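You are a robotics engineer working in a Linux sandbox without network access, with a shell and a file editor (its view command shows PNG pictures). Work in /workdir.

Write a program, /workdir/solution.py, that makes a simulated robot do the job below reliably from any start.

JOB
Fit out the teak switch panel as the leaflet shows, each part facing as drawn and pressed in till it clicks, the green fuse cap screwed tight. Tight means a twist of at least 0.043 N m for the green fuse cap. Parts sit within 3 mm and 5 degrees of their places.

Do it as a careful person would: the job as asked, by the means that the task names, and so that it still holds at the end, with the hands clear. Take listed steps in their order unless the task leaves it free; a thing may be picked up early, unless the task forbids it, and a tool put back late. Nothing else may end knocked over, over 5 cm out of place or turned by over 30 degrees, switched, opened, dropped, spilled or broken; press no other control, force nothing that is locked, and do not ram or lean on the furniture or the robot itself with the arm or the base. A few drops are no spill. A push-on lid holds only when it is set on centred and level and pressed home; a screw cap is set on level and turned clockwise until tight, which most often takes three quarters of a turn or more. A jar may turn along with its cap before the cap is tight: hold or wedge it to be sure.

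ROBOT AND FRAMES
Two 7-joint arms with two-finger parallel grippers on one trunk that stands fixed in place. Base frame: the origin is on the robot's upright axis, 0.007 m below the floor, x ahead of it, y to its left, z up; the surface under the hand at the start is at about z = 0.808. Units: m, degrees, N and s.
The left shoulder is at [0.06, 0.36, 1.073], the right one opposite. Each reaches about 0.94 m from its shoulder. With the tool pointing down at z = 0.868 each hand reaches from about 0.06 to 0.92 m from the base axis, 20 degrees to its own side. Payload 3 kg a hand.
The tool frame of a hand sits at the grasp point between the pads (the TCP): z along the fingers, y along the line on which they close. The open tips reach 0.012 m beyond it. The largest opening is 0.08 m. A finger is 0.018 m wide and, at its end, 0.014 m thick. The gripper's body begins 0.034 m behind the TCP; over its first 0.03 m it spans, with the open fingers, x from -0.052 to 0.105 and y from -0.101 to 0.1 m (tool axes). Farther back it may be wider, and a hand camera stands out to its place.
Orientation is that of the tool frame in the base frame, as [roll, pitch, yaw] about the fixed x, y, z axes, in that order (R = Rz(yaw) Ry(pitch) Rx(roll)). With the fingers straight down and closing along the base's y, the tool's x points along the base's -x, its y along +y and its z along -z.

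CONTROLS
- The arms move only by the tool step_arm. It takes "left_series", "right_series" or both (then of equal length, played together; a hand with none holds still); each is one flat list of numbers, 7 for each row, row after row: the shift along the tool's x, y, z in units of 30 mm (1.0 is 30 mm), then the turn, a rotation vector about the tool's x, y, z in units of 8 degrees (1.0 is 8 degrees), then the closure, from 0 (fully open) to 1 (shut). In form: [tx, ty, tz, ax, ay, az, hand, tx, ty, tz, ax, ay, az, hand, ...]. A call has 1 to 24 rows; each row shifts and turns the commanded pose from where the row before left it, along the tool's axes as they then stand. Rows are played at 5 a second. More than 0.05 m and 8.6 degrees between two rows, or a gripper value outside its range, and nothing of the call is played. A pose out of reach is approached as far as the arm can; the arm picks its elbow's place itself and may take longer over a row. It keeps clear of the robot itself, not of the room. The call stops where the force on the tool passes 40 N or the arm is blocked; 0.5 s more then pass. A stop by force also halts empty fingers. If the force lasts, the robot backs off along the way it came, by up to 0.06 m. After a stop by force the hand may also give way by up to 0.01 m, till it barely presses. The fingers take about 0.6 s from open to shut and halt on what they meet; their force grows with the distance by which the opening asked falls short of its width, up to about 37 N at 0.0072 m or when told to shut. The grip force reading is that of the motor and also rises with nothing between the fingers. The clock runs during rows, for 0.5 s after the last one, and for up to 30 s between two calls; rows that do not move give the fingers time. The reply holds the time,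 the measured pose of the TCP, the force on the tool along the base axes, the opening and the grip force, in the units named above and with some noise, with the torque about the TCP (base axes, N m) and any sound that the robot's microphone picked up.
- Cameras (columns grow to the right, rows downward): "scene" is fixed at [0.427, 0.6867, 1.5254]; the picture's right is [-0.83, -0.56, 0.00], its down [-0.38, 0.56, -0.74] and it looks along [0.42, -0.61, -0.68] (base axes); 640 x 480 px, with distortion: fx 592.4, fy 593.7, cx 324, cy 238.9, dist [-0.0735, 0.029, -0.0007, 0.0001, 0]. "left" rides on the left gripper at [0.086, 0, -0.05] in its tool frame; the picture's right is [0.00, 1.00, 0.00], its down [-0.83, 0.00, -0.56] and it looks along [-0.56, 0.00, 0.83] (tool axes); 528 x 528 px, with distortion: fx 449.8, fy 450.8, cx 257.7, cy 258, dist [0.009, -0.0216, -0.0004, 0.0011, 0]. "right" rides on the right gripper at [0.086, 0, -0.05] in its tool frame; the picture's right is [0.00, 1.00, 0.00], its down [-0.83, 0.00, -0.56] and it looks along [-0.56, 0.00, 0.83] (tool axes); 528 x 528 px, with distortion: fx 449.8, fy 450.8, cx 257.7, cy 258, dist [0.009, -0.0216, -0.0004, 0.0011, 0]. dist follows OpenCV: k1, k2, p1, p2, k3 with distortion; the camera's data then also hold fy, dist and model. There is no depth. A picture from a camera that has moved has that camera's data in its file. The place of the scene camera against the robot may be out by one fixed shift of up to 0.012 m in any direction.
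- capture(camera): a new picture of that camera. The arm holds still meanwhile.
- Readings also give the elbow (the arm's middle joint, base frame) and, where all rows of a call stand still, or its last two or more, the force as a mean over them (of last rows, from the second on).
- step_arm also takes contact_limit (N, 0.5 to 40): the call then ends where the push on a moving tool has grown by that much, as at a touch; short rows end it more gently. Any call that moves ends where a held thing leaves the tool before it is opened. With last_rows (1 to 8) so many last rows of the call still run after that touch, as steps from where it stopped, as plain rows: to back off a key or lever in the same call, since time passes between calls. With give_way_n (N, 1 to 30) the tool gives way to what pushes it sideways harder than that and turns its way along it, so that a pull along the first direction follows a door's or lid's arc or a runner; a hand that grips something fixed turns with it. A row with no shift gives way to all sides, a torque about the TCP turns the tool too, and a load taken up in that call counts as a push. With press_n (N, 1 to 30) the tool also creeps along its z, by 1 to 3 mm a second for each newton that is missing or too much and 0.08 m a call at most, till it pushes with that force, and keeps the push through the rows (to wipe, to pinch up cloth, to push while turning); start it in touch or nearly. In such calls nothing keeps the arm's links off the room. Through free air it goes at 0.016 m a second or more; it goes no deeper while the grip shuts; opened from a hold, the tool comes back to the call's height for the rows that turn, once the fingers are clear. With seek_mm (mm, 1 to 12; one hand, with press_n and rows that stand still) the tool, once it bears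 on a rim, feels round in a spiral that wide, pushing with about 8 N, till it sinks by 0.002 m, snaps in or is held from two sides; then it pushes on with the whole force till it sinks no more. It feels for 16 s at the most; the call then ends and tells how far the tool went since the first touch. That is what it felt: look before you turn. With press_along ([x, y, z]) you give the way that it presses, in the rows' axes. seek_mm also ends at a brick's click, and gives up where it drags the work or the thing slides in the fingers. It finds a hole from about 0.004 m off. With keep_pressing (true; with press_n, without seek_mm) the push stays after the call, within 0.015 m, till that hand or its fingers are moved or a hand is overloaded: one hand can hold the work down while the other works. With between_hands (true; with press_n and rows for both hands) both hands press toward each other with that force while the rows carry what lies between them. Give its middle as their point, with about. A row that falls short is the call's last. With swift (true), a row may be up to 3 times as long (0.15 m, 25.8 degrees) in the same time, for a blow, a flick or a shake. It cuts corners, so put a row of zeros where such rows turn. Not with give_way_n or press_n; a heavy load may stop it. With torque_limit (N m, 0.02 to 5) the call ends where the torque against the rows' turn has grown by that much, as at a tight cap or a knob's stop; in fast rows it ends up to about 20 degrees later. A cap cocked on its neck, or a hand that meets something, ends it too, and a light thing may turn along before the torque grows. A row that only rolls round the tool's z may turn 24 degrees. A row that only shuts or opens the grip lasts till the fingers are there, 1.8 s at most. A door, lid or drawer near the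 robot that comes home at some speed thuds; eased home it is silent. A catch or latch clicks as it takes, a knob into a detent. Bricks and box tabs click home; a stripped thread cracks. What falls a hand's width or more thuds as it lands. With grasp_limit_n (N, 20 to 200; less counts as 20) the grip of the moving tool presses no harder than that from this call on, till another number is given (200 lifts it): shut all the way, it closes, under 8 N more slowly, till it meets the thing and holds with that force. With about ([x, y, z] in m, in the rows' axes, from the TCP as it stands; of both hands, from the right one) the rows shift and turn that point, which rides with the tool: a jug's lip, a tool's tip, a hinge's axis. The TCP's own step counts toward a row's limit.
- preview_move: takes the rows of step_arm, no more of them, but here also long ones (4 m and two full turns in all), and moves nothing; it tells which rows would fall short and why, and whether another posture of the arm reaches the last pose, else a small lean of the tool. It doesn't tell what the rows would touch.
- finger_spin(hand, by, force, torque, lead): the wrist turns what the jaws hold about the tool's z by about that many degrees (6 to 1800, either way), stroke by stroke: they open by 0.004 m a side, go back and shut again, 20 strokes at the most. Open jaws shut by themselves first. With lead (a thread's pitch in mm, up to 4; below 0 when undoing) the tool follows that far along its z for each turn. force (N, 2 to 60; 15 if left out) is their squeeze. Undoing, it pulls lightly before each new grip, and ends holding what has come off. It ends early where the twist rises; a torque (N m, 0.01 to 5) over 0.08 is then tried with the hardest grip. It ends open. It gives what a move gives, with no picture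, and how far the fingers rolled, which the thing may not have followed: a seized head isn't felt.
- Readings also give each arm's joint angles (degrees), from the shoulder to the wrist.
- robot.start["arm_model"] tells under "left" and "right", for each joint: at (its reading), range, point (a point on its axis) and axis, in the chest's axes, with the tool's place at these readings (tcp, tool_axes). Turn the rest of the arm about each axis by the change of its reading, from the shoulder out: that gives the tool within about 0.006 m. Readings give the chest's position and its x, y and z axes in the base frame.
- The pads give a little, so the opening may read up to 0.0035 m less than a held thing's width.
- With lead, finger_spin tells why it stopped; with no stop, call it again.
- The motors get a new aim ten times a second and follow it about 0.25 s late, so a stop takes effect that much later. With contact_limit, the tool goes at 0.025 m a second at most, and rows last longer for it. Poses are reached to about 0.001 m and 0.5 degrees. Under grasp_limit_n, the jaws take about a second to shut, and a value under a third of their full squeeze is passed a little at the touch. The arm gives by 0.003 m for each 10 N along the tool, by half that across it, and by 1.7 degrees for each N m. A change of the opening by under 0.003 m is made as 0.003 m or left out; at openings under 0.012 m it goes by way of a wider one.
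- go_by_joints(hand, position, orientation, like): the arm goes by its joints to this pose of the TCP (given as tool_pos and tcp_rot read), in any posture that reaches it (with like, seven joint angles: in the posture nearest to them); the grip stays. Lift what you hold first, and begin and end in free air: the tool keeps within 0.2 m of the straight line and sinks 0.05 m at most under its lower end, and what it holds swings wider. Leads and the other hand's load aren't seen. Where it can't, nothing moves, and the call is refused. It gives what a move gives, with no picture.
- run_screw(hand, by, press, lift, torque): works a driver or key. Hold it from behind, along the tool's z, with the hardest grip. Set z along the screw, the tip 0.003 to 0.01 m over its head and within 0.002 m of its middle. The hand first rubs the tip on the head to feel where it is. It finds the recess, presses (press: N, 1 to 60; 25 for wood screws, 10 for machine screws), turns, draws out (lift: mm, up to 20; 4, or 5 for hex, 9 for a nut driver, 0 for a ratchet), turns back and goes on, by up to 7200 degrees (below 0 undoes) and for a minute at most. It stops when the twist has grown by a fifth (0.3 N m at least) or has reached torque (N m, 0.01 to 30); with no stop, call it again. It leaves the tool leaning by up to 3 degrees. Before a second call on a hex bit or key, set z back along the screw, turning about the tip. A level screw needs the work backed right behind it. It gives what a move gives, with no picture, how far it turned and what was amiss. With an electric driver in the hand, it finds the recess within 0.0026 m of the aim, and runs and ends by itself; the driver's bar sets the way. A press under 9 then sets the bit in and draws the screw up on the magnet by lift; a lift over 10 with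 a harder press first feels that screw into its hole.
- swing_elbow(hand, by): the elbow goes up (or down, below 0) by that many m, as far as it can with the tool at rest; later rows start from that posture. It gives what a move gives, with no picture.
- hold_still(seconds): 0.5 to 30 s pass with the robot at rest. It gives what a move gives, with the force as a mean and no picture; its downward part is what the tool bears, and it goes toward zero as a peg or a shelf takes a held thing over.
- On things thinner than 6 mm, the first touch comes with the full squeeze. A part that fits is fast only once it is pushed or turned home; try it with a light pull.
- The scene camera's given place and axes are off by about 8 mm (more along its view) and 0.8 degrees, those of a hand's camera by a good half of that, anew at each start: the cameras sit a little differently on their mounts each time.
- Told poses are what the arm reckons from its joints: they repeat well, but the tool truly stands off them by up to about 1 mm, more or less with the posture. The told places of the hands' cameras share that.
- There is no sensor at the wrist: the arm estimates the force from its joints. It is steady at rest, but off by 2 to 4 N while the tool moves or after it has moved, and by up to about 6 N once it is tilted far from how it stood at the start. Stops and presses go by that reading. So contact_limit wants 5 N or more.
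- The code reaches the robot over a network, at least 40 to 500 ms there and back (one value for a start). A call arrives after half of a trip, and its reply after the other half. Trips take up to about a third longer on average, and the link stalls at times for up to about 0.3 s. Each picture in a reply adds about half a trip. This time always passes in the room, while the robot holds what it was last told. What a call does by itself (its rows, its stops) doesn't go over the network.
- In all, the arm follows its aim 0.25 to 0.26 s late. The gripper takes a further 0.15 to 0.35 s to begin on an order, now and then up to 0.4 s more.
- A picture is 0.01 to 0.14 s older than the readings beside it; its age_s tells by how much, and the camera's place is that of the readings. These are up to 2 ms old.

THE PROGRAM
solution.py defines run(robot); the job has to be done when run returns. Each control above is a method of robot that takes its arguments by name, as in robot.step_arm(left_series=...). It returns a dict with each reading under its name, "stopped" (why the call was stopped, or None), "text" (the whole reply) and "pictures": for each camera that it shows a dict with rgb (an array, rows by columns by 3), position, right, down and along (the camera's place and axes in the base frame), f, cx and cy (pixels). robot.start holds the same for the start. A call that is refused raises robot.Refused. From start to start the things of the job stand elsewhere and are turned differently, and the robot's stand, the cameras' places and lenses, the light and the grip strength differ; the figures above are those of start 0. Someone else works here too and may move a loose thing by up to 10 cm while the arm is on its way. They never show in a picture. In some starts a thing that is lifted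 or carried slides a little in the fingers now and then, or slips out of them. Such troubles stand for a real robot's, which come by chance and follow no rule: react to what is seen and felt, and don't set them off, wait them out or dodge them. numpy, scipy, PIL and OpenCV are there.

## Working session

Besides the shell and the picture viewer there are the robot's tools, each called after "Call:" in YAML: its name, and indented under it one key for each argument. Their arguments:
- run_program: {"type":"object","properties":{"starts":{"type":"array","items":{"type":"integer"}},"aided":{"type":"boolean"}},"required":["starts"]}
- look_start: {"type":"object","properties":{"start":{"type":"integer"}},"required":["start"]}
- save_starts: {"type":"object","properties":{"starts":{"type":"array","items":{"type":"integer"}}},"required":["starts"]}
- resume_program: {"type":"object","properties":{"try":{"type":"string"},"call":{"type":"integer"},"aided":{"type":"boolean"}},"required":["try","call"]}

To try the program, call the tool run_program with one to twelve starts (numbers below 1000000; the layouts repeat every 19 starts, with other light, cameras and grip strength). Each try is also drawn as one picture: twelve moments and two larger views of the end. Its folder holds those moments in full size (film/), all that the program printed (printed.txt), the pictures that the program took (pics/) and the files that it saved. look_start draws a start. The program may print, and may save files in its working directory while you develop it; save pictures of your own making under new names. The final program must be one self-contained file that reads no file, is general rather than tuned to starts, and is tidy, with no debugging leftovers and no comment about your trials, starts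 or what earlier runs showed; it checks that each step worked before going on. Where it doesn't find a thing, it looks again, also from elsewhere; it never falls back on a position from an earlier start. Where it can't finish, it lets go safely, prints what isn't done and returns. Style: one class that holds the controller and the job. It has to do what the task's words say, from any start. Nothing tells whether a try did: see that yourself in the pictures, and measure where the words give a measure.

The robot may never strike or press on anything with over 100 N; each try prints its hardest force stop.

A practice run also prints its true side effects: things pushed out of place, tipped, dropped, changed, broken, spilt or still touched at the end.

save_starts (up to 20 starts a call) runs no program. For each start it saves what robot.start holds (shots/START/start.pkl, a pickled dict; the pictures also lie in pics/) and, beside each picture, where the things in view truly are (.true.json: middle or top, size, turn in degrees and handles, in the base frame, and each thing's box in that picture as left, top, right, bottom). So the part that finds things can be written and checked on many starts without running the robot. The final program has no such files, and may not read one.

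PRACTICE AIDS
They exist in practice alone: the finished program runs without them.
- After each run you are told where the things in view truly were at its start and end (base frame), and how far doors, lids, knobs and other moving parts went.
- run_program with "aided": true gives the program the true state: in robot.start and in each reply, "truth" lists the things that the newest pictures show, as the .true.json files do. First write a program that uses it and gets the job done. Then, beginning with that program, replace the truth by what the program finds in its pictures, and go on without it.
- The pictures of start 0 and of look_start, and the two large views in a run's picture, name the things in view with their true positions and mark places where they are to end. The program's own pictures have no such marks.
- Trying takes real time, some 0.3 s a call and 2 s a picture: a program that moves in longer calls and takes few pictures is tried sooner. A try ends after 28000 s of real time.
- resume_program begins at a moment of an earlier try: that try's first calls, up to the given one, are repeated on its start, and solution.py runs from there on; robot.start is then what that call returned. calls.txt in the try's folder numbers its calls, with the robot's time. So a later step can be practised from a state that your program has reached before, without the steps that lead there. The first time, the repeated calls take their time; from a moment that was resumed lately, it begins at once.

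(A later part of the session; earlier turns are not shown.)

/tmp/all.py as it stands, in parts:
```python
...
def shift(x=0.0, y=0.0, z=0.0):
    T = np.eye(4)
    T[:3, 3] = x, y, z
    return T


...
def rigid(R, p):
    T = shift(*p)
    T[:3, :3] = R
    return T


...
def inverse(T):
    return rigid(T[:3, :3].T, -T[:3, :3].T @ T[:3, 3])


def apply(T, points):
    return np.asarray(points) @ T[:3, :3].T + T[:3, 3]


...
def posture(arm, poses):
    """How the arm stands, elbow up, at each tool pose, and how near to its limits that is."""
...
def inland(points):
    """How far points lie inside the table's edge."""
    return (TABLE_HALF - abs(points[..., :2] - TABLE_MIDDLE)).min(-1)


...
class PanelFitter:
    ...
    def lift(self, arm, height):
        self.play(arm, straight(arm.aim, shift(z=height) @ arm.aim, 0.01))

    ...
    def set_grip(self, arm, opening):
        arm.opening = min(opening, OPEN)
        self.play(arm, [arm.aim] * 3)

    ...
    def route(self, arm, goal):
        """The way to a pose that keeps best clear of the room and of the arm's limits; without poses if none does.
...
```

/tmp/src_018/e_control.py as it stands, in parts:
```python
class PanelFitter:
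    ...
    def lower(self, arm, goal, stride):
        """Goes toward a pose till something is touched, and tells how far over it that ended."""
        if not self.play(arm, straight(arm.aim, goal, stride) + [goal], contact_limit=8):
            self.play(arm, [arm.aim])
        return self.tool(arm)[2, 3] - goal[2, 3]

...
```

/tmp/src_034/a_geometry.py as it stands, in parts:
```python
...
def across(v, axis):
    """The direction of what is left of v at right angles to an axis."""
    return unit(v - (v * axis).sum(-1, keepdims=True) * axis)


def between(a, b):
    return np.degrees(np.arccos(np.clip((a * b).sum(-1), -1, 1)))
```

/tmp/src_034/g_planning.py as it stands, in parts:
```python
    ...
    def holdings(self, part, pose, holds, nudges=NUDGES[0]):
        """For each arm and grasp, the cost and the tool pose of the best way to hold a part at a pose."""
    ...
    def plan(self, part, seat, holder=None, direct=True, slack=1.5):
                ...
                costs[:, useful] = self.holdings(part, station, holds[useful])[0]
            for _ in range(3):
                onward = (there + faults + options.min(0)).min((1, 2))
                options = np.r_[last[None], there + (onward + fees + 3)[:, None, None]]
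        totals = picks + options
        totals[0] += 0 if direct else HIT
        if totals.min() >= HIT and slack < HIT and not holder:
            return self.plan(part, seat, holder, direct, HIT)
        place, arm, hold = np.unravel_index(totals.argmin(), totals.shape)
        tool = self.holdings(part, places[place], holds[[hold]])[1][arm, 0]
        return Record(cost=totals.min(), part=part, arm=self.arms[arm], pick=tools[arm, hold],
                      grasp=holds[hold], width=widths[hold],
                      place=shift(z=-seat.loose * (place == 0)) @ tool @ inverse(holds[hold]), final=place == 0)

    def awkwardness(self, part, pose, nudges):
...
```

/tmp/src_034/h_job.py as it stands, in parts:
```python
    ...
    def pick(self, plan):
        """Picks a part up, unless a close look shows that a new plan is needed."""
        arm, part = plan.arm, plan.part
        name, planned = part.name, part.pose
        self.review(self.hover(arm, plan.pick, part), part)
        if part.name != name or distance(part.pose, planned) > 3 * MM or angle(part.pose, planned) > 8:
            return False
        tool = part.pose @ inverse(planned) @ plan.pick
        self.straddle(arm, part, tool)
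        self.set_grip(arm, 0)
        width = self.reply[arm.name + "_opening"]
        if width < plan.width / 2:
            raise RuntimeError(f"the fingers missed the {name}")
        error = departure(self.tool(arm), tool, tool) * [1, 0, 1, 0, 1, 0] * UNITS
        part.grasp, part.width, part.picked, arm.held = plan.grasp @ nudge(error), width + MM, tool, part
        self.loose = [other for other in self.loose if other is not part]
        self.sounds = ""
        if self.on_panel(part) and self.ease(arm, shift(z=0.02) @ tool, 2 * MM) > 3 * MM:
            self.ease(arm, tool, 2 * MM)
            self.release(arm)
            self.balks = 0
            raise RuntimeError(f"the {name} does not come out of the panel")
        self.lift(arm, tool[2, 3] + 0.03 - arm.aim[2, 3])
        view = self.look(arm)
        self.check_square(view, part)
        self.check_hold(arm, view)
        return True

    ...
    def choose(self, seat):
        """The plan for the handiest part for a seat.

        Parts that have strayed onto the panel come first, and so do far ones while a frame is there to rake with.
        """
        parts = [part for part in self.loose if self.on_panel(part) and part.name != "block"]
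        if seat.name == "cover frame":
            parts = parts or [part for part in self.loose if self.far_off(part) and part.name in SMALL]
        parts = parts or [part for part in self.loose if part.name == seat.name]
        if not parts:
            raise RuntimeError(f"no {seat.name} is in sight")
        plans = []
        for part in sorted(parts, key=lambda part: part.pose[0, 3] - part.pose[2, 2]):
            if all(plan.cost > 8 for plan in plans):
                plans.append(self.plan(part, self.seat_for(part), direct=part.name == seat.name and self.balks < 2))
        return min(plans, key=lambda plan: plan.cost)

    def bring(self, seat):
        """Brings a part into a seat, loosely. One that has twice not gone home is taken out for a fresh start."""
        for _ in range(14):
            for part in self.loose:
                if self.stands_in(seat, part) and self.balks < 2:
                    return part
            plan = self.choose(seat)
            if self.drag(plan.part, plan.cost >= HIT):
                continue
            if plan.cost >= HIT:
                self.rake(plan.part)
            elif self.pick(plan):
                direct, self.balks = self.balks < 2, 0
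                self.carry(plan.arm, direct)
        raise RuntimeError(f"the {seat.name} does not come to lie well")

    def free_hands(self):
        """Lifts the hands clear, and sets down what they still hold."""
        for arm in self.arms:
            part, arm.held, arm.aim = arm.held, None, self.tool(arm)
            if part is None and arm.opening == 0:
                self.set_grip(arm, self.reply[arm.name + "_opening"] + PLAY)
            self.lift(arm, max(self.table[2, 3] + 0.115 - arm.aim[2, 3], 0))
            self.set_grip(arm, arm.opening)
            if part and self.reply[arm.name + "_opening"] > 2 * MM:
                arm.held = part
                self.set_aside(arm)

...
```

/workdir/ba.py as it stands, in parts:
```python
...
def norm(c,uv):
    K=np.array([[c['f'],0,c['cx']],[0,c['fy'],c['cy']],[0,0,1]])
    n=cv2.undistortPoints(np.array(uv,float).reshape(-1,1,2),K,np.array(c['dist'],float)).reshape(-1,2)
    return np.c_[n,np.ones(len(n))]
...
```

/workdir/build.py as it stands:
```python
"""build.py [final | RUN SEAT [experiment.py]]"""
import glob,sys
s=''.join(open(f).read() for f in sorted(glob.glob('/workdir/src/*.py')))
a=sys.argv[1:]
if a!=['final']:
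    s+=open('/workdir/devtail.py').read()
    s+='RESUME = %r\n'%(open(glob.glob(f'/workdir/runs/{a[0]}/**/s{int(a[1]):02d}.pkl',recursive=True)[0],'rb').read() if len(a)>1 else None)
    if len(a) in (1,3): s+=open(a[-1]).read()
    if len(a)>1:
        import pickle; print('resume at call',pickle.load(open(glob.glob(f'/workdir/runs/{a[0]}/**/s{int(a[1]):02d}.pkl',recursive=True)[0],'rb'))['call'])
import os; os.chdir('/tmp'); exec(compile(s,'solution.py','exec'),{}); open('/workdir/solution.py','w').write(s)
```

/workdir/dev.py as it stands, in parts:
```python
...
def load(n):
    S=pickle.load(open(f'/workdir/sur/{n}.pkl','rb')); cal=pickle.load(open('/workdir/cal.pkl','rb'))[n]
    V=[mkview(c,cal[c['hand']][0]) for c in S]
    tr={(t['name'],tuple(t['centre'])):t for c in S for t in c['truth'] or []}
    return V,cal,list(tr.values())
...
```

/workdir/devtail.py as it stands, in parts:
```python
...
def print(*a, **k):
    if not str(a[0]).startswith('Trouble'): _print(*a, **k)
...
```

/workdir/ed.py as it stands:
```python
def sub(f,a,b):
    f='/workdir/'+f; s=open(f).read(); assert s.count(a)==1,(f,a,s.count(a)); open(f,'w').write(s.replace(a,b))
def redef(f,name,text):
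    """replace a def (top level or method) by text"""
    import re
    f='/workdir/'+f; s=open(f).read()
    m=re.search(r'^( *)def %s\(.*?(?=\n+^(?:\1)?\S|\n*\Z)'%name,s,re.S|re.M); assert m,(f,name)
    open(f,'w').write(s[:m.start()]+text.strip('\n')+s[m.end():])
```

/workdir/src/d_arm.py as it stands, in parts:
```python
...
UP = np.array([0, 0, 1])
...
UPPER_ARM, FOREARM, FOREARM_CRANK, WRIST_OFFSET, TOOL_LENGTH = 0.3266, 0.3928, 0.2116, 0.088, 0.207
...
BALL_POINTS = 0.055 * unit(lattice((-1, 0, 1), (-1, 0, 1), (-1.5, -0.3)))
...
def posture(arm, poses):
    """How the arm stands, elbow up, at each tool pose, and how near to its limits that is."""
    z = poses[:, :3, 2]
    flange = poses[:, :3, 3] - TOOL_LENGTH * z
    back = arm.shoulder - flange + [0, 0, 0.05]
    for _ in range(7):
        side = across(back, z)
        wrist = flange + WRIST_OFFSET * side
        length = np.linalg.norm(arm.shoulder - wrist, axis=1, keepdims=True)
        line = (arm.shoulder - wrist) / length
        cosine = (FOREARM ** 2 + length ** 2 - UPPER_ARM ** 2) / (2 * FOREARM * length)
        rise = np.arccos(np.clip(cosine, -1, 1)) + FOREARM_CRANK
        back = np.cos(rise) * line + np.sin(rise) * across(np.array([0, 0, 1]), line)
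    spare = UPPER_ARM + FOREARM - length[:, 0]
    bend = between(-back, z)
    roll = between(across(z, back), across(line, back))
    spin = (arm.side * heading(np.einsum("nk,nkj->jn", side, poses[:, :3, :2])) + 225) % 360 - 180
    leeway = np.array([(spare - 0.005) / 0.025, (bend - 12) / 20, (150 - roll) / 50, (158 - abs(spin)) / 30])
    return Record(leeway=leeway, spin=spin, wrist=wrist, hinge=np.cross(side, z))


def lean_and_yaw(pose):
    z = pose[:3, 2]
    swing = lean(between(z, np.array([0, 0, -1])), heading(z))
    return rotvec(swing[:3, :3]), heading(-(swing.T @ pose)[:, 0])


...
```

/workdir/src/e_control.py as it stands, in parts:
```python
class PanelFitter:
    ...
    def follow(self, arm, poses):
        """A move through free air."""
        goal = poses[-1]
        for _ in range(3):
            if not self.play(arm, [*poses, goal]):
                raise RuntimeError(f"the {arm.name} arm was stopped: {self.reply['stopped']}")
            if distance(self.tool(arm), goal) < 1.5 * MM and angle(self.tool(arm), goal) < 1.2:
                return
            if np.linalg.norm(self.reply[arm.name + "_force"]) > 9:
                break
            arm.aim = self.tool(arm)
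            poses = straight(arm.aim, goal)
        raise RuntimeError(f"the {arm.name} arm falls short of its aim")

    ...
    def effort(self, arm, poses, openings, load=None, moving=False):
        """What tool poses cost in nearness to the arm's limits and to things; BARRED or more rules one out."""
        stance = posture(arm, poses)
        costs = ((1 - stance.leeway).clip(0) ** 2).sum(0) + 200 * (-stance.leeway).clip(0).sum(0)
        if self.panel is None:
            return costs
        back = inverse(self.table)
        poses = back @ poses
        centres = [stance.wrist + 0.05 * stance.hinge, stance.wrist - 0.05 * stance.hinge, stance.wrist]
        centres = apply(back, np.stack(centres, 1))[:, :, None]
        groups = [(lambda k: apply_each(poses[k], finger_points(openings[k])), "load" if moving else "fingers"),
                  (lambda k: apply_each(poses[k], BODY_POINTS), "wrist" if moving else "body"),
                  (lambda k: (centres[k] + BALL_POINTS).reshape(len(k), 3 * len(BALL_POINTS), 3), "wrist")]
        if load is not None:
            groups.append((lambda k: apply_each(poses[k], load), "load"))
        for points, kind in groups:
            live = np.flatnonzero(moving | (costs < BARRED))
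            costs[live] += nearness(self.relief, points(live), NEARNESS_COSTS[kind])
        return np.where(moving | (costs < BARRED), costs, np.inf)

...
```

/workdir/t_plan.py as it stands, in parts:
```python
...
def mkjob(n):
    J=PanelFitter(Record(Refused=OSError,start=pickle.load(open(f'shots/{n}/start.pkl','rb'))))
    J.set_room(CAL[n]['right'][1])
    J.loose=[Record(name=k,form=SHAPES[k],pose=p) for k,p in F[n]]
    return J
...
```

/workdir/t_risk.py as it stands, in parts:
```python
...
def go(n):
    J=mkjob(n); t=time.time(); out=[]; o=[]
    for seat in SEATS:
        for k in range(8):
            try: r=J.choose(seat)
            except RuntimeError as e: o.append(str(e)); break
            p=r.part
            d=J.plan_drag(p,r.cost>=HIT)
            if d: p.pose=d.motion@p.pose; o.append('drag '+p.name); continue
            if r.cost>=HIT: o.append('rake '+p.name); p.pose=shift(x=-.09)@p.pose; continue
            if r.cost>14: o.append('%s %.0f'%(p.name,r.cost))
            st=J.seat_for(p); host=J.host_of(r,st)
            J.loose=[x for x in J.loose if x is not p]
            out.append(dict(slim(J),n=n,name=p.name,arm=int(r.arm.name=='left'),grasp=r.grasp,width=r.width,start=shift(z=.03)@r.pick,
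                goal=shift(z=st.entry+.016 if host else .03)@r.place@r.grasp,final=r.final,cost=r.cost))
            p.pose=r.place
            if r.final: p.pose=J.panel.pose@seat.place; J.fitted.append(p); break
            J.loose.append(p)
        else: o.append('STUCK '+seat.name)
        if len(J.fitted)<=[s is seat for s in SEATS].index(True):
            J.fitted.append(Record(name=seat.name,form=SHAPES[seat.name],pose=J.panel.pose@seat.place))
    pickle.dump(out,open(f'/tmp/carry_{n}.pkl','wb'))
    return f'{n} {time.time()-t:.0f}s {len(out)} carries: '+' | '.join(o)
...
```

```bash
cd /workdir && python - <<'E'
from ed import *
sub('src/g_planning.py','''        place, arm, hold = np.unravel_index(totals.argmin(), totals.shape)
        tool = self.holdings(part, places[place], holds[[hold]])[1][arm, 0]
        return Record(cost=totals.min(), part=part, arm=self.arms[arm], pick=tools[arm, hold],
                      grasp=holds[hold], width=widths[hold],
                      place=shift(z=-seat.loose * (place == 0)) @ tool @ inverse(holds[hold]), final=place == 0)
''','''        plans = []
        while len(plans) < 8 and all(totals.min() < min(plan.cost - 1, HIT) for plan in plans):
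            place, arm, hold = np.unravel_index(totals.argmin(), totals.shape)
            tool = self.holdings(part, places[place], holds[[hold]])[1][arm, 0]
            plan = Record(cost=totals.min(), part=part, arm=self.arms[arm], pick=tools[arm, hold],
                          grasp=holds[hold], width=widths[hold], final=place == 0,
                          place=shift(z=-seat.loose * (place == 0)) @ tool @ inverse(holds[hold]))
            toll = 0 if holder or plan.cost >= HIT else self.toll(plan)
            plan.cost += toll
            plans.append(plan)
            totals[:, arm, np.linalg.norm((tools[arm] - plan.pick)[:, :3, :3], axis=(1, 2)) < 0.2] = np.inf
            totals[1:] += HIT * (plan.final and toll < BARRED)
        return min(plans, key=lambda plan: plan.cost)

    def lift_off(self, tool):
        """The pose to which a part is first lifted: the nearer to the table's edge, the lower."""
        return shift(z=np.clip(0.4 * inland(apply(inverse(self.table), tool[:3, 3])), 0.01, 0.03)) @ tool

    def toll(self, plan):
        """What a plan costs for a hard way from where the part is picked up to where it goes."""
        held = Record(form=plan.part.form, grasp=plan.grasp, width=plan.width)
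        carrier = Record(**vars(plan.arm) | {"aim": self.lift_off(plan.pick), "held": held})
        return max(self.route(carrier, shift(z=0.038) @ plan.place @ plan.grasp).cost - 20, 0) / 10
''')
sub('src/h_job.py','''        self.lift(arm, tool[2, 3] + 0.03 - arm.aim[2, 3])
''','''        self.lift(arm, self.lift_off(tool)[2, 3] - arm.aim[2, 3])
''')
sub('t_risk.py','start=shift(z=.03)@r.pick,','start=J.lift_off(r.pick),low=1,')
E
cp -r /tmp/src_034 src_034
(timeout 3500 python t_risk.py > /tmp/risk.txt 2>&1 &) ; sleep 575; cat /tmp/risk.txt
```

```text
0 90s 26 carries: socket guard 23 | rake fuse cap | fuse cap 15
1 92s 25 carries: pilot lamp 16 | drag blank
2 128s 27 carries: fuse cap 24
3 260s 27 carries: drag fuse holder | switch 14
4 122s 26 carries: fuse holder 14 | drag switch | switch 16
5 81s 25 carries: fuse cap 25
6 176s 25 carries: fuse holder 36 | drag switch | fuse cap 21
7 84s 27 carries: switch 18
```

```bash
cd /workdir && python - <<'E'
from ed import *
sub('src/h_job.py','''            self.lift(arm, max(self.table[2, 3] + 0.115 - arm.aim[2, 3], 0))
            self.set_grip(arm, arm.opening)
''','''            for _ in range(3):
                if arm.aim[2, 3] < self.table[2, 3] + 0.112:
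                    self.lift(arm, self.table[2, 3] + 0.115 - arm.aim[2, 3])
                    arm.aim = self.tool(arm)
            self.set_grip(arm, arm.opening)
''')
E
cat runs/034_start49/printed.txt | cut -c1-400 | head -20; sed -n 1022,1036p runs/034_start49/calls.txt; ls runs/034_start49; grep -l "blocked" runs/*/log.txt runs/*/printed.txt; cat x_peek.py
```

```text
Trouble: the right arm does not get to where it has to look.
Trouble: the fingers met something over the switch.
Trouble: the right arm was stopped: stopped in row 3 (right hand): the arm was blocked (hand on something outside); the commanded pose is now the measured one.
All parts have clicked home and the fuse cap is tight.
1022 2145.2 s capture
1023 2150.3 s step_arm
1024 2151.9 s step_arm
1025 2153.6 s step_arm
1026 2156.6 s preview_move
1027 2162.2 s step_arm
1028 2165.2 s step_arm
1029 2168.1 s swing_elbow
1030 2168.3 s capture
1031 2169.0 s preview_move
1032 2170.3 s step_arm
1033 2172.1 s step_arm
1034 2173.4 s step_arm
1035 2174.4 s step_arm
1036 2175.8 s step_arm
calls.txt
film
film.png
pics
printed.txt
solution.py
runs/034_start49/printed.txt
def run(robot):
    s=robot.start; h='left' if 'left hand' in str(s['stopped']) else 'right'
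    print('\n'.join(l for l in s['text'].splitlines() if not l.startswith(('right' if h=='left' else 'left','chest')) and 'elbow' not in l and 'allow' not in l)[:700])
    robot.capture(camera='scene'); robot.capture(camera=h)
```

```bash
cd /workdir && cp x_peek.py solution.py; cat t_pics.py; ls runs/034_start49/pics | awk -F_ '$1>1015 && $1<1060' | head -30
```

```text
"""t_pics.py 034_51:100-160 ... : montage of a try's pictures (turned upright) with TCP positions"""
import glob,json,os,sys,cv2,numpy as np
T=[]
for a in sys.argv[1:]:
    r,n=a.split(':'); lo,hi=(list(map(int,n.split('-')))*2)[:2] if '-' in n else (int(n),int(n)); r=r.replace('_','_start')
    for f in sorted(glob.glob(f'runs/{r}/pics/*.json'),key=lambda f:int(os.path.basename(f).split('_')[0])):
        if lo<=int(os.path.basename(f).split('_')[0])<=hi:
            d=json.load(open(f)); D,A=np.array(d['down']),np.array(d['along']); x=-.83*D-.56*A; z=-.56*D+.83*A; p=np.array(d['position'])-.086*x+.05*z
            im=cv2.imread(f[:-4]+'png'); im=cv2.resize(im if 'scene' in f else im[::-1,::-1],(300,300),interpolation=cv2.INTER_AREA)
            for k,t in enumerate((r[9:]+' '+os.path.basename(f)[:-5],'%.0f %.0f %.0f z %.2f %.2f'%(*p*1000,*z[:2]))): cv2.putText(im,t,(3,14+16*k),0,.5,(0,0,0),3); cv2.putText(im,t,(3,14+16*k),0,.5,(0,255,255),1)
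            T.append(im)
while len(T)%5 and len(T)>5: T.append(0*T[0])
cv2.imwrite('/tmp/a.png',np.vstack([np.hstack(T[i:i+5]) for i in range(0,len(T),5)]))
1022_right.json
1022_right.png
1037_left.json
1037_left.png
1043_left.json
1043_left.png
1047_left.json
1047_left.png
```

Call:
resume_program:
  try: "034_start49"
  call: 1032

```text
start 49: the program ran to its end; ended at 2171 s after 2 calls; force stops 0; side effects: none; picture: runs/040_start49/film.png
truly, at the start (base frame, m): pilot lamp module middle [0.825, -0.238, 0.82], turned 169.0 degrees; fuse holder module middle [0.688, -0.215, 0.825], turned -52.0 degrees; white switch module middle [0.666, 0.293, 0.82], turned -14.0 degrees; white switch module middle [0.622, 0.158, 0.819], turned -176.0 degrees; white switch module middle [0.732, 0.26, 0.82], turned 89.0 degrees; white switch module middle [0.822, 0.293, 0.82], turned -100.0 degrees; fan regulator module middle [0.752, 0.173, 0.83], turned 176.0 degrees; red main switch module middle [0.754, -0.244, 0.827], turned 86.0 degrees; grey blank module middle [0.687, 0.16, 0.82], turned 82.0 degrees; white switch module middle [0.65, -0.297, 0.82], turned -12.0 degrees; socket module middle [0.743, -0.315, 0.825], turned -101.0 degrees; white switch module middle [0.895, -0.38, 0.82], turned -93.0 degrees; blue bell push module middle [0.653, 0.227, 0.82], turned -146.0 degrees; blue cover frame middle [0.91, 0.208, 0.814], turned -1.0 degrees; blue cover frame middle [0.898, -0.312, 0.814], turned -1.0 degrees; green fuse cap middle [0.832, -0.366, 0.818], turned 30.0 degrees
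truly, at the end (base frame, m): pilot lamp module middle [0.787, 0.029, 0.85], turned -91.0 degrees; fuse holder module middle [0.787, 0.006, 0.849], turned -91.0 degrees; white switch module middle [0.7, -0.038, 0.851], turned -91.0 degrees; white switch module middle [0.785, -0.063, 0.851], turned -91.0 degrees; white switch module middle [0.784, -0.086, 0.851], turned -92.0 degrees; white switch module middle [0.785, -0.04, 0.852], turned -91.0 degrees; fan regulator module middle [0.783, -0.121, 0.854], turned -91.0 degrees; red main switch module middle [0.701, 0.019, 0.851], turned -91.0 degrees; grey blank module middle [0.701, -0.015, 0.85], turned 89.0 degrees; white switch module middle [0.786, -0.017, 0.852], turned -91.0 degrees; socket module middle [0.699, -0.073, 0.849], turned -91.0 degrees; white switch module middle [0.698, -0.107, 0.852], turned -91.0 degrees; blue bell push module middle [0.698, -0.13, 0.851], turned 89.0 degrees; blue cover frame middle [0.7, -0.05, 0.86], turned -91.0 degrees; blue cover frame middle [0.785, -0.052, 0.86], turned 89.0 degrees; green fuse cap middle [0.67, -0.333, 0.818], turned -64.0 degrees
clock: 2170.3
right_tool_pos: [0.6491, -0.3407, 0.8767]
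right_tcp_rot: [-179.7, 50.1, -150.9]
right_force: [-0.7, -3.1, 0.7]
right_torque: [0.2, -0.18, 0.24]
right_opening: 0.0265
right_gripper_force: 0.2
right_joint angles: [-35.4, 35.1, 23.0, 133.9, -47.1, -31.7, 0.5]
the right wrist leant on something, up to 63 N
stops so far: 1
stopped in row 3 (right hand): the arm was blocked (hand on something outside); the commanded pose is now the measured one
```

```bash
cd /workdir && python - <<'E'
import glob,re
n=0;neg=[]
for f in sorted(glob.glob('runs/0[23][0-9]_*/log.txt')):
    if int(f[5:8])<24: continue
    L=open(f).read().split('\n')
    for i,l in enumerate(L):
        m=re.search(r'#(\d+) (swing_elbow|go_by_joints) (\w) \[(.*?)\] \[(.*?)\]',l)
        if m:
            a,b=([float(x) for x in g.split()] for g in m.group(4,5)); n+=1
            if a[5]<3 or b[5]<3: neg.append((f[5:-8],m[1],m[2][:2],m[3],[int(x) for x in a],[int(x) for x in b],L[i+1].strip()[:22]))
print(n,len(neg))
for x in neg[-40:]: print(*x)
E
cat /tmp/risk.txt | tail -n +9
```

```text
838 22
024_start11 101 sw r [46, 30, -43, 135, 0, -1, 42] [22, 24, -27, 130, -57, 6, 87] review #102 pilot lamp
024_start11 278 sw r [54, 36, -57, 132, -65, -18, 94] [50, 30, -46, 139, -28, -14, 56] review #279 switch [ 0
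024_start14 1249 sw r [-59, -38, 76, 147, -64, -12, -59] [-59, -38, 76, 147, -64, -12, -59] #1253 swing_elbow r [-
027_start11 101 sw r [44, 29, -42, 135, -9, 0, 49] [17, 23, -21, 129, -61, 8, 90] review #102 pilot lamp
027_start11 231 sw r [52, 34, -54, 132, -64, -16, 91] [50, 32, -51, 134, -54, -15, 81] review #232 switch [ 1
027_start11 235 sw r [52, 38, -53, 133, -51, -18, 81] [49, 34, -47, 136, -33, -16, 62] #236  r CL [ 636.5 -29
027_start11 907 sw r [86, 66, -66, 122, -7, -24, -106] [64, 49, -30, 115, 49, -32, -179] hold #908 [ 0.   0.2 -
027_start11 921 sw r [70, 52, -37, 116, 45, -29, -171] [66, 50, -32, 115, 48, -31, -177] hold #922 [ 0.   0.  -
027_start14 264 sw l [85, 65, -70, 130, -33, -12, -73] [85, 65, -70, 130, -33, -12, -73] hold #265 [-0.  -0.1 -
029_start22 456 sw l [72, 58, -61, 126, -19, -9, -93] [24, 31, -12, 116, -100, 27, -43] hold #457 [-0.  -0.  -
029_start22 521 sw l [72, 60, -66, 113, -96, 2, -15] [35, 33, -21, 117, -110, 33, -29] hold #522 [ 0.1 -0.   
029_start25 251 sw r [76, 41, -41, 122, -14, -9, 48] [47, 33, -16, 112, -88, 7, 105] review #252 switch [ 1
030_start27 690 sw l [34, 37, -35, 120, -15, 1, 54] [10, 32, -14, 114, -62, 10, 89] review #691 switch [ 1
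030_start30 517 sw r [48, 29, -41, 140, -15, -14, 44] [48, 29, -41, 140, -15, -14, 44] review #518 switch [ 0
030_start30 521 sw r [46, 32, -39, 138, -15, -16, 44] [46, 32, -40, 138, -15, -16, 44] #522  r CL [ 635.1 -29
030_start30 899 sw r [59, 52, -45, 101, -27, -7, -110] [30, 42, -12, 92, -90, 12, -69] hold #900 [-0.1  0.  -
030_start30 1622 sw r [85, 65, -65, 122, -9, -23, -106] [60, 47, -25, 114, 52, -32, -185] hold #1623 [ 0.1  0.  
030_start30 1710 sw r [-70, 65, 77, 137, 44, -30, -106] [-47, 37, 35, 138, -38, -29, -12] review #1711 fuse cap 
030_start30 1714 sw r [-40, 43, 30, 133, -34, -31, -17] [-40, 43, 30, 133, -34, -31, -17] #1715  r CL [ 656.3 -3
031_start32 622 sw r [-56, -38, 74, 157, -39, -16, -90] [-62, -16, 103, 150, 70, -24, -190] #626 swing_elbow r [-1
032_start41 398 sw l [76, 66, -70, 123, -47, -11, -60] [33, 32, -20, 117, -106, 29, -35] hold #399 [ 0.1 -0.1 -
032_start42 613 sw l [-38, 38, 53, 145, 23, -32, -51] [-16, 29, 24, 146, -8, -31, -15] review #614 blank [ 0.
8 113s 27 carries: drag bell push | knob 20
9 92s 28 carries: drag switch | fuse cap 19
10 89s 27 carries: drag switch | socket guard 14 | fuse cap 17
11 127s 28 carries: switch 16 | socket guard 19 | fuse cap 15
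12 50s 22 carries: switch 14 | fuse cap 14
13 138s 25 carries: drag fuse holder
14 113s 28 carries: fuse cap 28
15 120s 26 carries: drag fuse holder | switch 16 | fuse cap 16
16 63s 24 carries: fuse cap 21
17 98s 25 carries: fuse cap 17
18 79s 26 carries: drag regulator | fuse cap 20
```

```bash
cd /workdir && cat > t_flip.py <<'E'
from t_plan import *
J=mkjob(11); S=J.reply
def fk(name,q):
    M=S['arm_model'][name]; chest=rigid(np.transpose(S['chest axes']),S['chest position'])
    Js=M['joints'] if 'joints' in M else M
    T=np.eye(4); pts=[]
    for j,a in zip(Js,q):
        pts.append(apply(chest@T,j['point']))
        T=T@shift(*j['point'])@rigid(Rotation.from_rotvec(np.radians(a-j['at'])*np.array(j['axis'])).as_matrix(),[0,0,0])@shift(*-np.array(j['point']))
    return chest@T@rigid(np.transpose(M['tool_axes']),M['tcp']),np.array(pts)
if __name__=='__main__':
  for n,q in [('right',[-35.4,35.1,23,133.9,-47.1,-31.7,.5]),('right',[50,30,-46,139,-28,-14,56]),('right',[64,49,-30,115,49,-32,-179]),('right',[86,66,-66,122,-7,-24,-106]),('left',[-16,29,24,146,-8,-31,-15]),('right',[-70,65,77,137,44,-30,-106]),('right',[-59,-38,76,147,-64,-12,-59]),('left',[85,65,-70,130,-33,-12,-73])]:
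    T,P=fk(n,q); arm=J.arms[n=='left']; s=posture(arm,T[None]); t=lambda p:(apply(inverse(J.table),p)/MM).round()
    print(n,q,'tcp',t(T[:3,3]),T[:3,2].round(2),'\n    elbow',t(P[3]),'wrist',t(P[5]),'model',t(s.wrist[0]),'bend %.0f roll %.0f'%(s.leeway[1,0]*20+12,150-50*s.leeway[2,0]))
E
python t_flip.py; python t_route.py
```

```text
7.18 switch max 35 mean 10 r 30v>60 F from -129,-100,9 (4) worst -121,-71,147 at 10/42 to -42,-58,62 (2)
6.7 switch max 30 mean 4 r 40v>50 F from -132,96,9 (6) worst -132,96,54 at 3/39 to 43,-12,62 (0)
3.20 bell push max 28 mean 4 r 78>10v F from -131,76,7 (4) worst -131,76,52 at 3/41 to -43,-81,62 (2)
17.1 fuse hold max 21 mean 2 l 9>5 S from -122,-37,11 (2) worst -122,-37,56 at 3/43 to -72,303,30 (1)
3.15 switch max 19 mean 4 l 12>5 S from -124,-31,5 (1) worst -116,-2,62 at 8/46 to -55,304,30 (0)
15.8 switch max 18 mean 2 r 48>30v S from -126,-338,8 (2) worst -126,-338,38 at 3/30 to -3,-201,30 (0)
9.26 fuse cap max 15 mean 2 r 51>50 S from -71,-383,10 (5) worst -71,-383,25 at 2/27 to -81,-172,30 (1)
6.2 fuse hold max 15 mean 5 r 41>40 S from 213,-344,23 (1) worst -85,273,105 at 37/44 to -85,273,30 (1)
12.18 socket gu max 14 mean 1 r 1>0 F from 118,-372,13 (2) worst 118,-372,43 at 3/48 to -48,-23,73 (3)
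12.5 switch max 13 mean 4 r 43v>40 F from -126,197,9 (3) worst -97,205,76 at 9/30 to 43,-12,62 (0)
5.4 switch max 12 mean 3 r 50v>35 F from -117,278,10 (1) worst -117,278,40 at 3/34 to 43,11,62 (0)
13.1 fuse hold max 12 mean 2 r 24v>60 F from 170,-347,24 (1) worst 170,-347,77 at 4/39 to 43,58,62 (0)
1.4 switch max 12 mean 2 r 50v>35 F from -106,298,13 (0) worst -106,298,58 at 3/36 to 43,34,62 (0)
18.2 switch max 11 mean 1 r 34v>50 F from -113,-238,11 (1) worst -113,-238,41 at 3/41 to 43,34,62 (0)
1.2 fuse hold max 11 mean 1 r 5>5 S from -91,-378,10 (3) worst -91,-378,25 at 2/41 to -45,-255,30 (0)
2.7 switch max 11 mean 2 l 5>5 S from -117,167,12 (2) worst -117,167,35 at 2/19 to -69,315,30 (0)
10.6 switch max 10 mean 1 l 49v>35 S from 124,366,11 (1) worst 124,366,41 at 3/37 to 29,220,30 (0)
15.0 pilot lam max 10 mean 1 l 5>5 S from -94,-159,21 (1) worst -94,-159,66 at 3/38 to -79,290,30 (1)
9.7 switch max 10 mean 1 l 49>35v S from -51,372,16 (3) worst -51,372,31 at 2/26 to 14,285,30 (0)
15.5 switch max 10 mean 3 r 25v>60 F from -120,240,10 (1) worst -60,240,110 at 11/40 to 43,11,62 (0)
12.0 pilot lam max 9 mean 2 l 36v>50 F from -93,-308,19 (0) worst -93,-308,64 at 3/41 to 42,80,62 (0)
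4.13 blank max 9 mean 3 r 40v>50 F from -133,278,9 (7) worst -103,278,51 at 8/33 to -42,35,62 (2)
2.9 switch max 9 mean 2 l 8v>5 S from -124,-182,7 (2) worst -124,-182,22 at 2/44 to -69,315,30 (0)
2.5 switch max 8 mean 1 l 29>55v S from -121,234,10 (2) worst -121,234,25 at 2/37 to -66,318,30 (0)
17.14 switch max 8 mean 1 r 36>35 S from -96,-374,10 (2) worst -96,-374,25 at 2/36 to -71,-281,30 (1)
9.2 fuse hold max 8 mean 1 r 5>5 S from -102,-334,17 (1) worst -102,-334,47 at 3/52 to -76,-315,30 (1)
13.12 switch max 8 mean 3 l 25>25 S from -117,-213,13 (2) worst -117,-213,28 at 2/44 to -47,282,30 (0)
11.24 socket gu max 8 mean 5 r 52v>60 F from -66,-283,26 (0) worst -79,-285,74 at 15/42 to -48,-23,73 (3)
494 494 mean of max 0.031, mean of mean 0.008, rows 31, secs 0.7 pcts [0.011 0.025 0.035 0.056]Traceback (most recent call last):
  File "/workdir/t_flip.py", line 13, in <module>
    T,P=fk(n,q); arm=J.arms[n=='left']; s=posture(arm,T[None]); t=lambda p:(apply(inverse(J.table),p)/MM).round()
        ~~^^^^^
  File "/workdir/t_flip.py", line 8, in fk
    pts.append(apply(chest@T,j['point']))
                             ~^^^^^^^^^
TypeError: string indices must be integers, not 'str'
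```

```bash
cd /workdir && python - <<'E'
import pickle
M=pickle.load(open('shots/11/start.pkl','rb'))['arm_model']['right']; print(str(M)[:1300])
E
```

```text
{'at': [17.56, -1.89, 5.71, 114.04, 0.19, 67.84, 23.17], 'range': [[-164.0, 164.0], [-99.0, 99.0], [-164.0, 164.0], [6.0, 174.0], [-164.0, 164.0], [-33.0, 179.0], [-209.0, 119.0]], 'point': [[0.06, -0.36, 0.0], [0.06, -0.36, 0.0], [0.05, -0.3632, 0.3158], [0.1258, -0.3306, 0.3185], [0.4812, -0.178, 0.2502], [0.4812, -0.178, 0.2502], [0.5621, -0.1434, 0.1432]], 'axis': [[0.0, 0.0, 1.0], [-0.3017, 0.9534, 0.0], [-0.0315, -0.01, 0.9995], [-0.395, 0.9187, -0.0033], [0.8513, 0.3647, -0.3771], [-0.3939, 0.9192, -0.0003], [0.0002, -0.0002, -1.0]], 'slides': [False, False, False, False, False, False, False], 'tcp': [0.5621, -0.1434, 0.0432], 'tool_axes': [[-1.0, -0.0005, -0.0002], [-0.0005, 1.0, -0.0002], [0.0002, -0.0002, -1.0]]}
```

```bash
cd /workdir && python - <<'E'
from ed import *
sub('t_flip.py',"    Js=M['joints'] if 'joints' in M else M\n","    Js=[dict(at=a,point=p,axis=x) for a,p,x in zip(M['at'],M['point'],M['axis'])]\n")
E
python t_flip.py
```

```text
right [-35.4, 35.1, 23, 133.9, -47.1, -31.7, 0.5] tcp [ -86. -293.   75.] [ 0.67  0.37 -0.64] 
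    elbow [-455. -434.  487.] wrist [-272. -401.  141.] model [-212. -303.  262.] bend 25 roll 122
right [50, 30, -46, 139, -28, -14, 56] tcp [-110. -246.   59.] [ 0.54 -0.12 -0.83] 
    elbow [-499. -199.  517.] wrist [-278. -286.  203.] model [-262. -300.  216.] bend 13 roll 140
right [64, 49, -30, 115, 49, -32, -179] tcp [-57. -28.  96.] [ 0.88 -0.03 -0.48] 
    elbow [-518.  -82.  425.] wrist [-281.  -25.  117.] model [-205.  -76.  258.] bend 31 roll 126
right [86, 66, -66, 122, -7, -24, -106] tcp [-57. -17. 104.] [ 0.88 -0.01 -0.47] 
    elbow [-585.  -26.  370.] wrist [-251. -103.  178.] model [-206.  -70.  264.] bend 31 roll 127
left [-16, 29, 24, 146, -8, -31, -15] tcp [-155.  286.   46.] [ 0.59 -0.28 -0.76] 
    elbow [-471.  429.  511.] wrist [-347.  346.  148.] model [-247.  275.  251.] bend 11 roll 147
right [-70, 65, 77, 137, 44, -30, -106] tcp [ -99. -294.   75.] [ 0.66  0.38 -0.64] 
    elbow [-494. -569.  388.] wrist [-264. -295.  228.] model [-222. -307.  263.] bend 26 roll 122
right [-59, -38, 76, 147, -64, -12, -59] tcp [-201.  -97.  211.] [ 0.78 -0.06 -0.63] 
    elbow [-703. -130.  533.] wrist [-355. -175.  356.] model [-340. -168.  373.] bend 22 roll 100
left [85, 65, -70, 130, -33, -12, -73] tcp [-93. 251.  54.] [ 0.74  0.35 -0.57] 
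    elbow [-581.  108.  380.] wrist [-269.  258.  194.] model [-232.  241.  231.] bend 38 roll 109
```

```bash
cd /workdir && grep -n -A3 "^def unit\|^def across" src/a_geometry.py; grep -n "\.wrist\|\.hinge" src/*.py; python - <<'E'
from ed import *
sub('src/d_arm.py','''    return Record(leeway=leeway, spin=spin, wrist=wrist, hinge=np.cross(side, z))
''','''    under = np.where(roll[:, None] > 90, across(-UP, z), side)
    knuckles = [flange + WRIST_OFFSET * way + aside * np.cross(way, z)
                for way in (side, under) for aside in (-0.05, 0, 0.05)]
    return Record(leeway=leeway, spin=spin, knuckles=np.stack(knuckles, 1))
''')
sub('src/d_arm.py','''    """How the arm stands, elbow up, at each tool pose, and how near to its limits that is."""
''','''    """How the arm stands, elbow up, at each tool pose, and how near to its limits that is.

    Where the forearm would have to roll far, the wrist may bend backward instead and hang under the hand.
    """
''')
sub('src/d_arm.py','across(np.array([0, 0, 1]), line)','across(UP, line)')
sub('src/d_arm.py','between(z, np.array([0, 0, -1]))','between(z, -UP)')
sub('src/e_control.py','''        centres = [stance.wrist + 0.05 * stance.hinge, stance.wrist - 0.05 * stance.hinge, stance.wrist]
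        centres = apply(back, np.stack(centres, 1))[:, :, None]
''','''        centres = apply(back, stance.knuckles)[:, :, None]
''')
sub('src/e_control.py','reshape(len(k), 3 * len(BALL_POINTS), 3)','reshape(len(k), 6 * len(BALL_POINTS), 3)')
E
cp /tmp/risk.txt /tmp/risk1.txt; (timeout 3500 python t_risk.py > /tmp/risk.txt 2>&1 &) ; sleep 570
```

```text
85:def unit(v):
86-    return v / (np.linalg.norm(v, axis=-1, keepdims=True) + 1e-12)
87-
88-
89:def across(v, axis):
90-    """The direction of what is left of v at right angles to an axis."""
91-    return unit(v - (v * axis).sum(-1, keepdims=True) * axis)
92-
src/e_control.py:205:        centres = [stance.wrist + 0.05 * stance.hinge, stance.wrist - 0.05 * stance.hinge, stance.wrist]
```

```bash
sleep 575; cd /workdir; diff <(sed 's/ [0-9]*s / /' /tmp/risk1.txt) <(sed 's/ [0-9]*s / /' /tmp/risk.txt)
```

```text
5c5
< 4 26 carries: fuse holder 14 | drag switch | switch 16
---
> 4 27 carries: fuse holder 14 | drag switch | switch 16
7c7
< 6 25 carries: fuse holder 36 | drag switch | fuse cap 21
---
> 6 25 carries: fuse holder 36 | drag switch | fuse cap 23
12c12
< 11 28 carries: switch 16 | socket guard 19 | fuse cap 15
---
> 11 29 carries: switch 16 | socket guard 21 | fuse cap 16
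14c14
< 13 25 carries: drag fuse holder
---
> 13 25 carries: drag fuse holder | fuse cap 15
```

```bash
cd /workdir && python lint.py; python build.py
```

```text
blank 1 0 def run(robot):
[]
```

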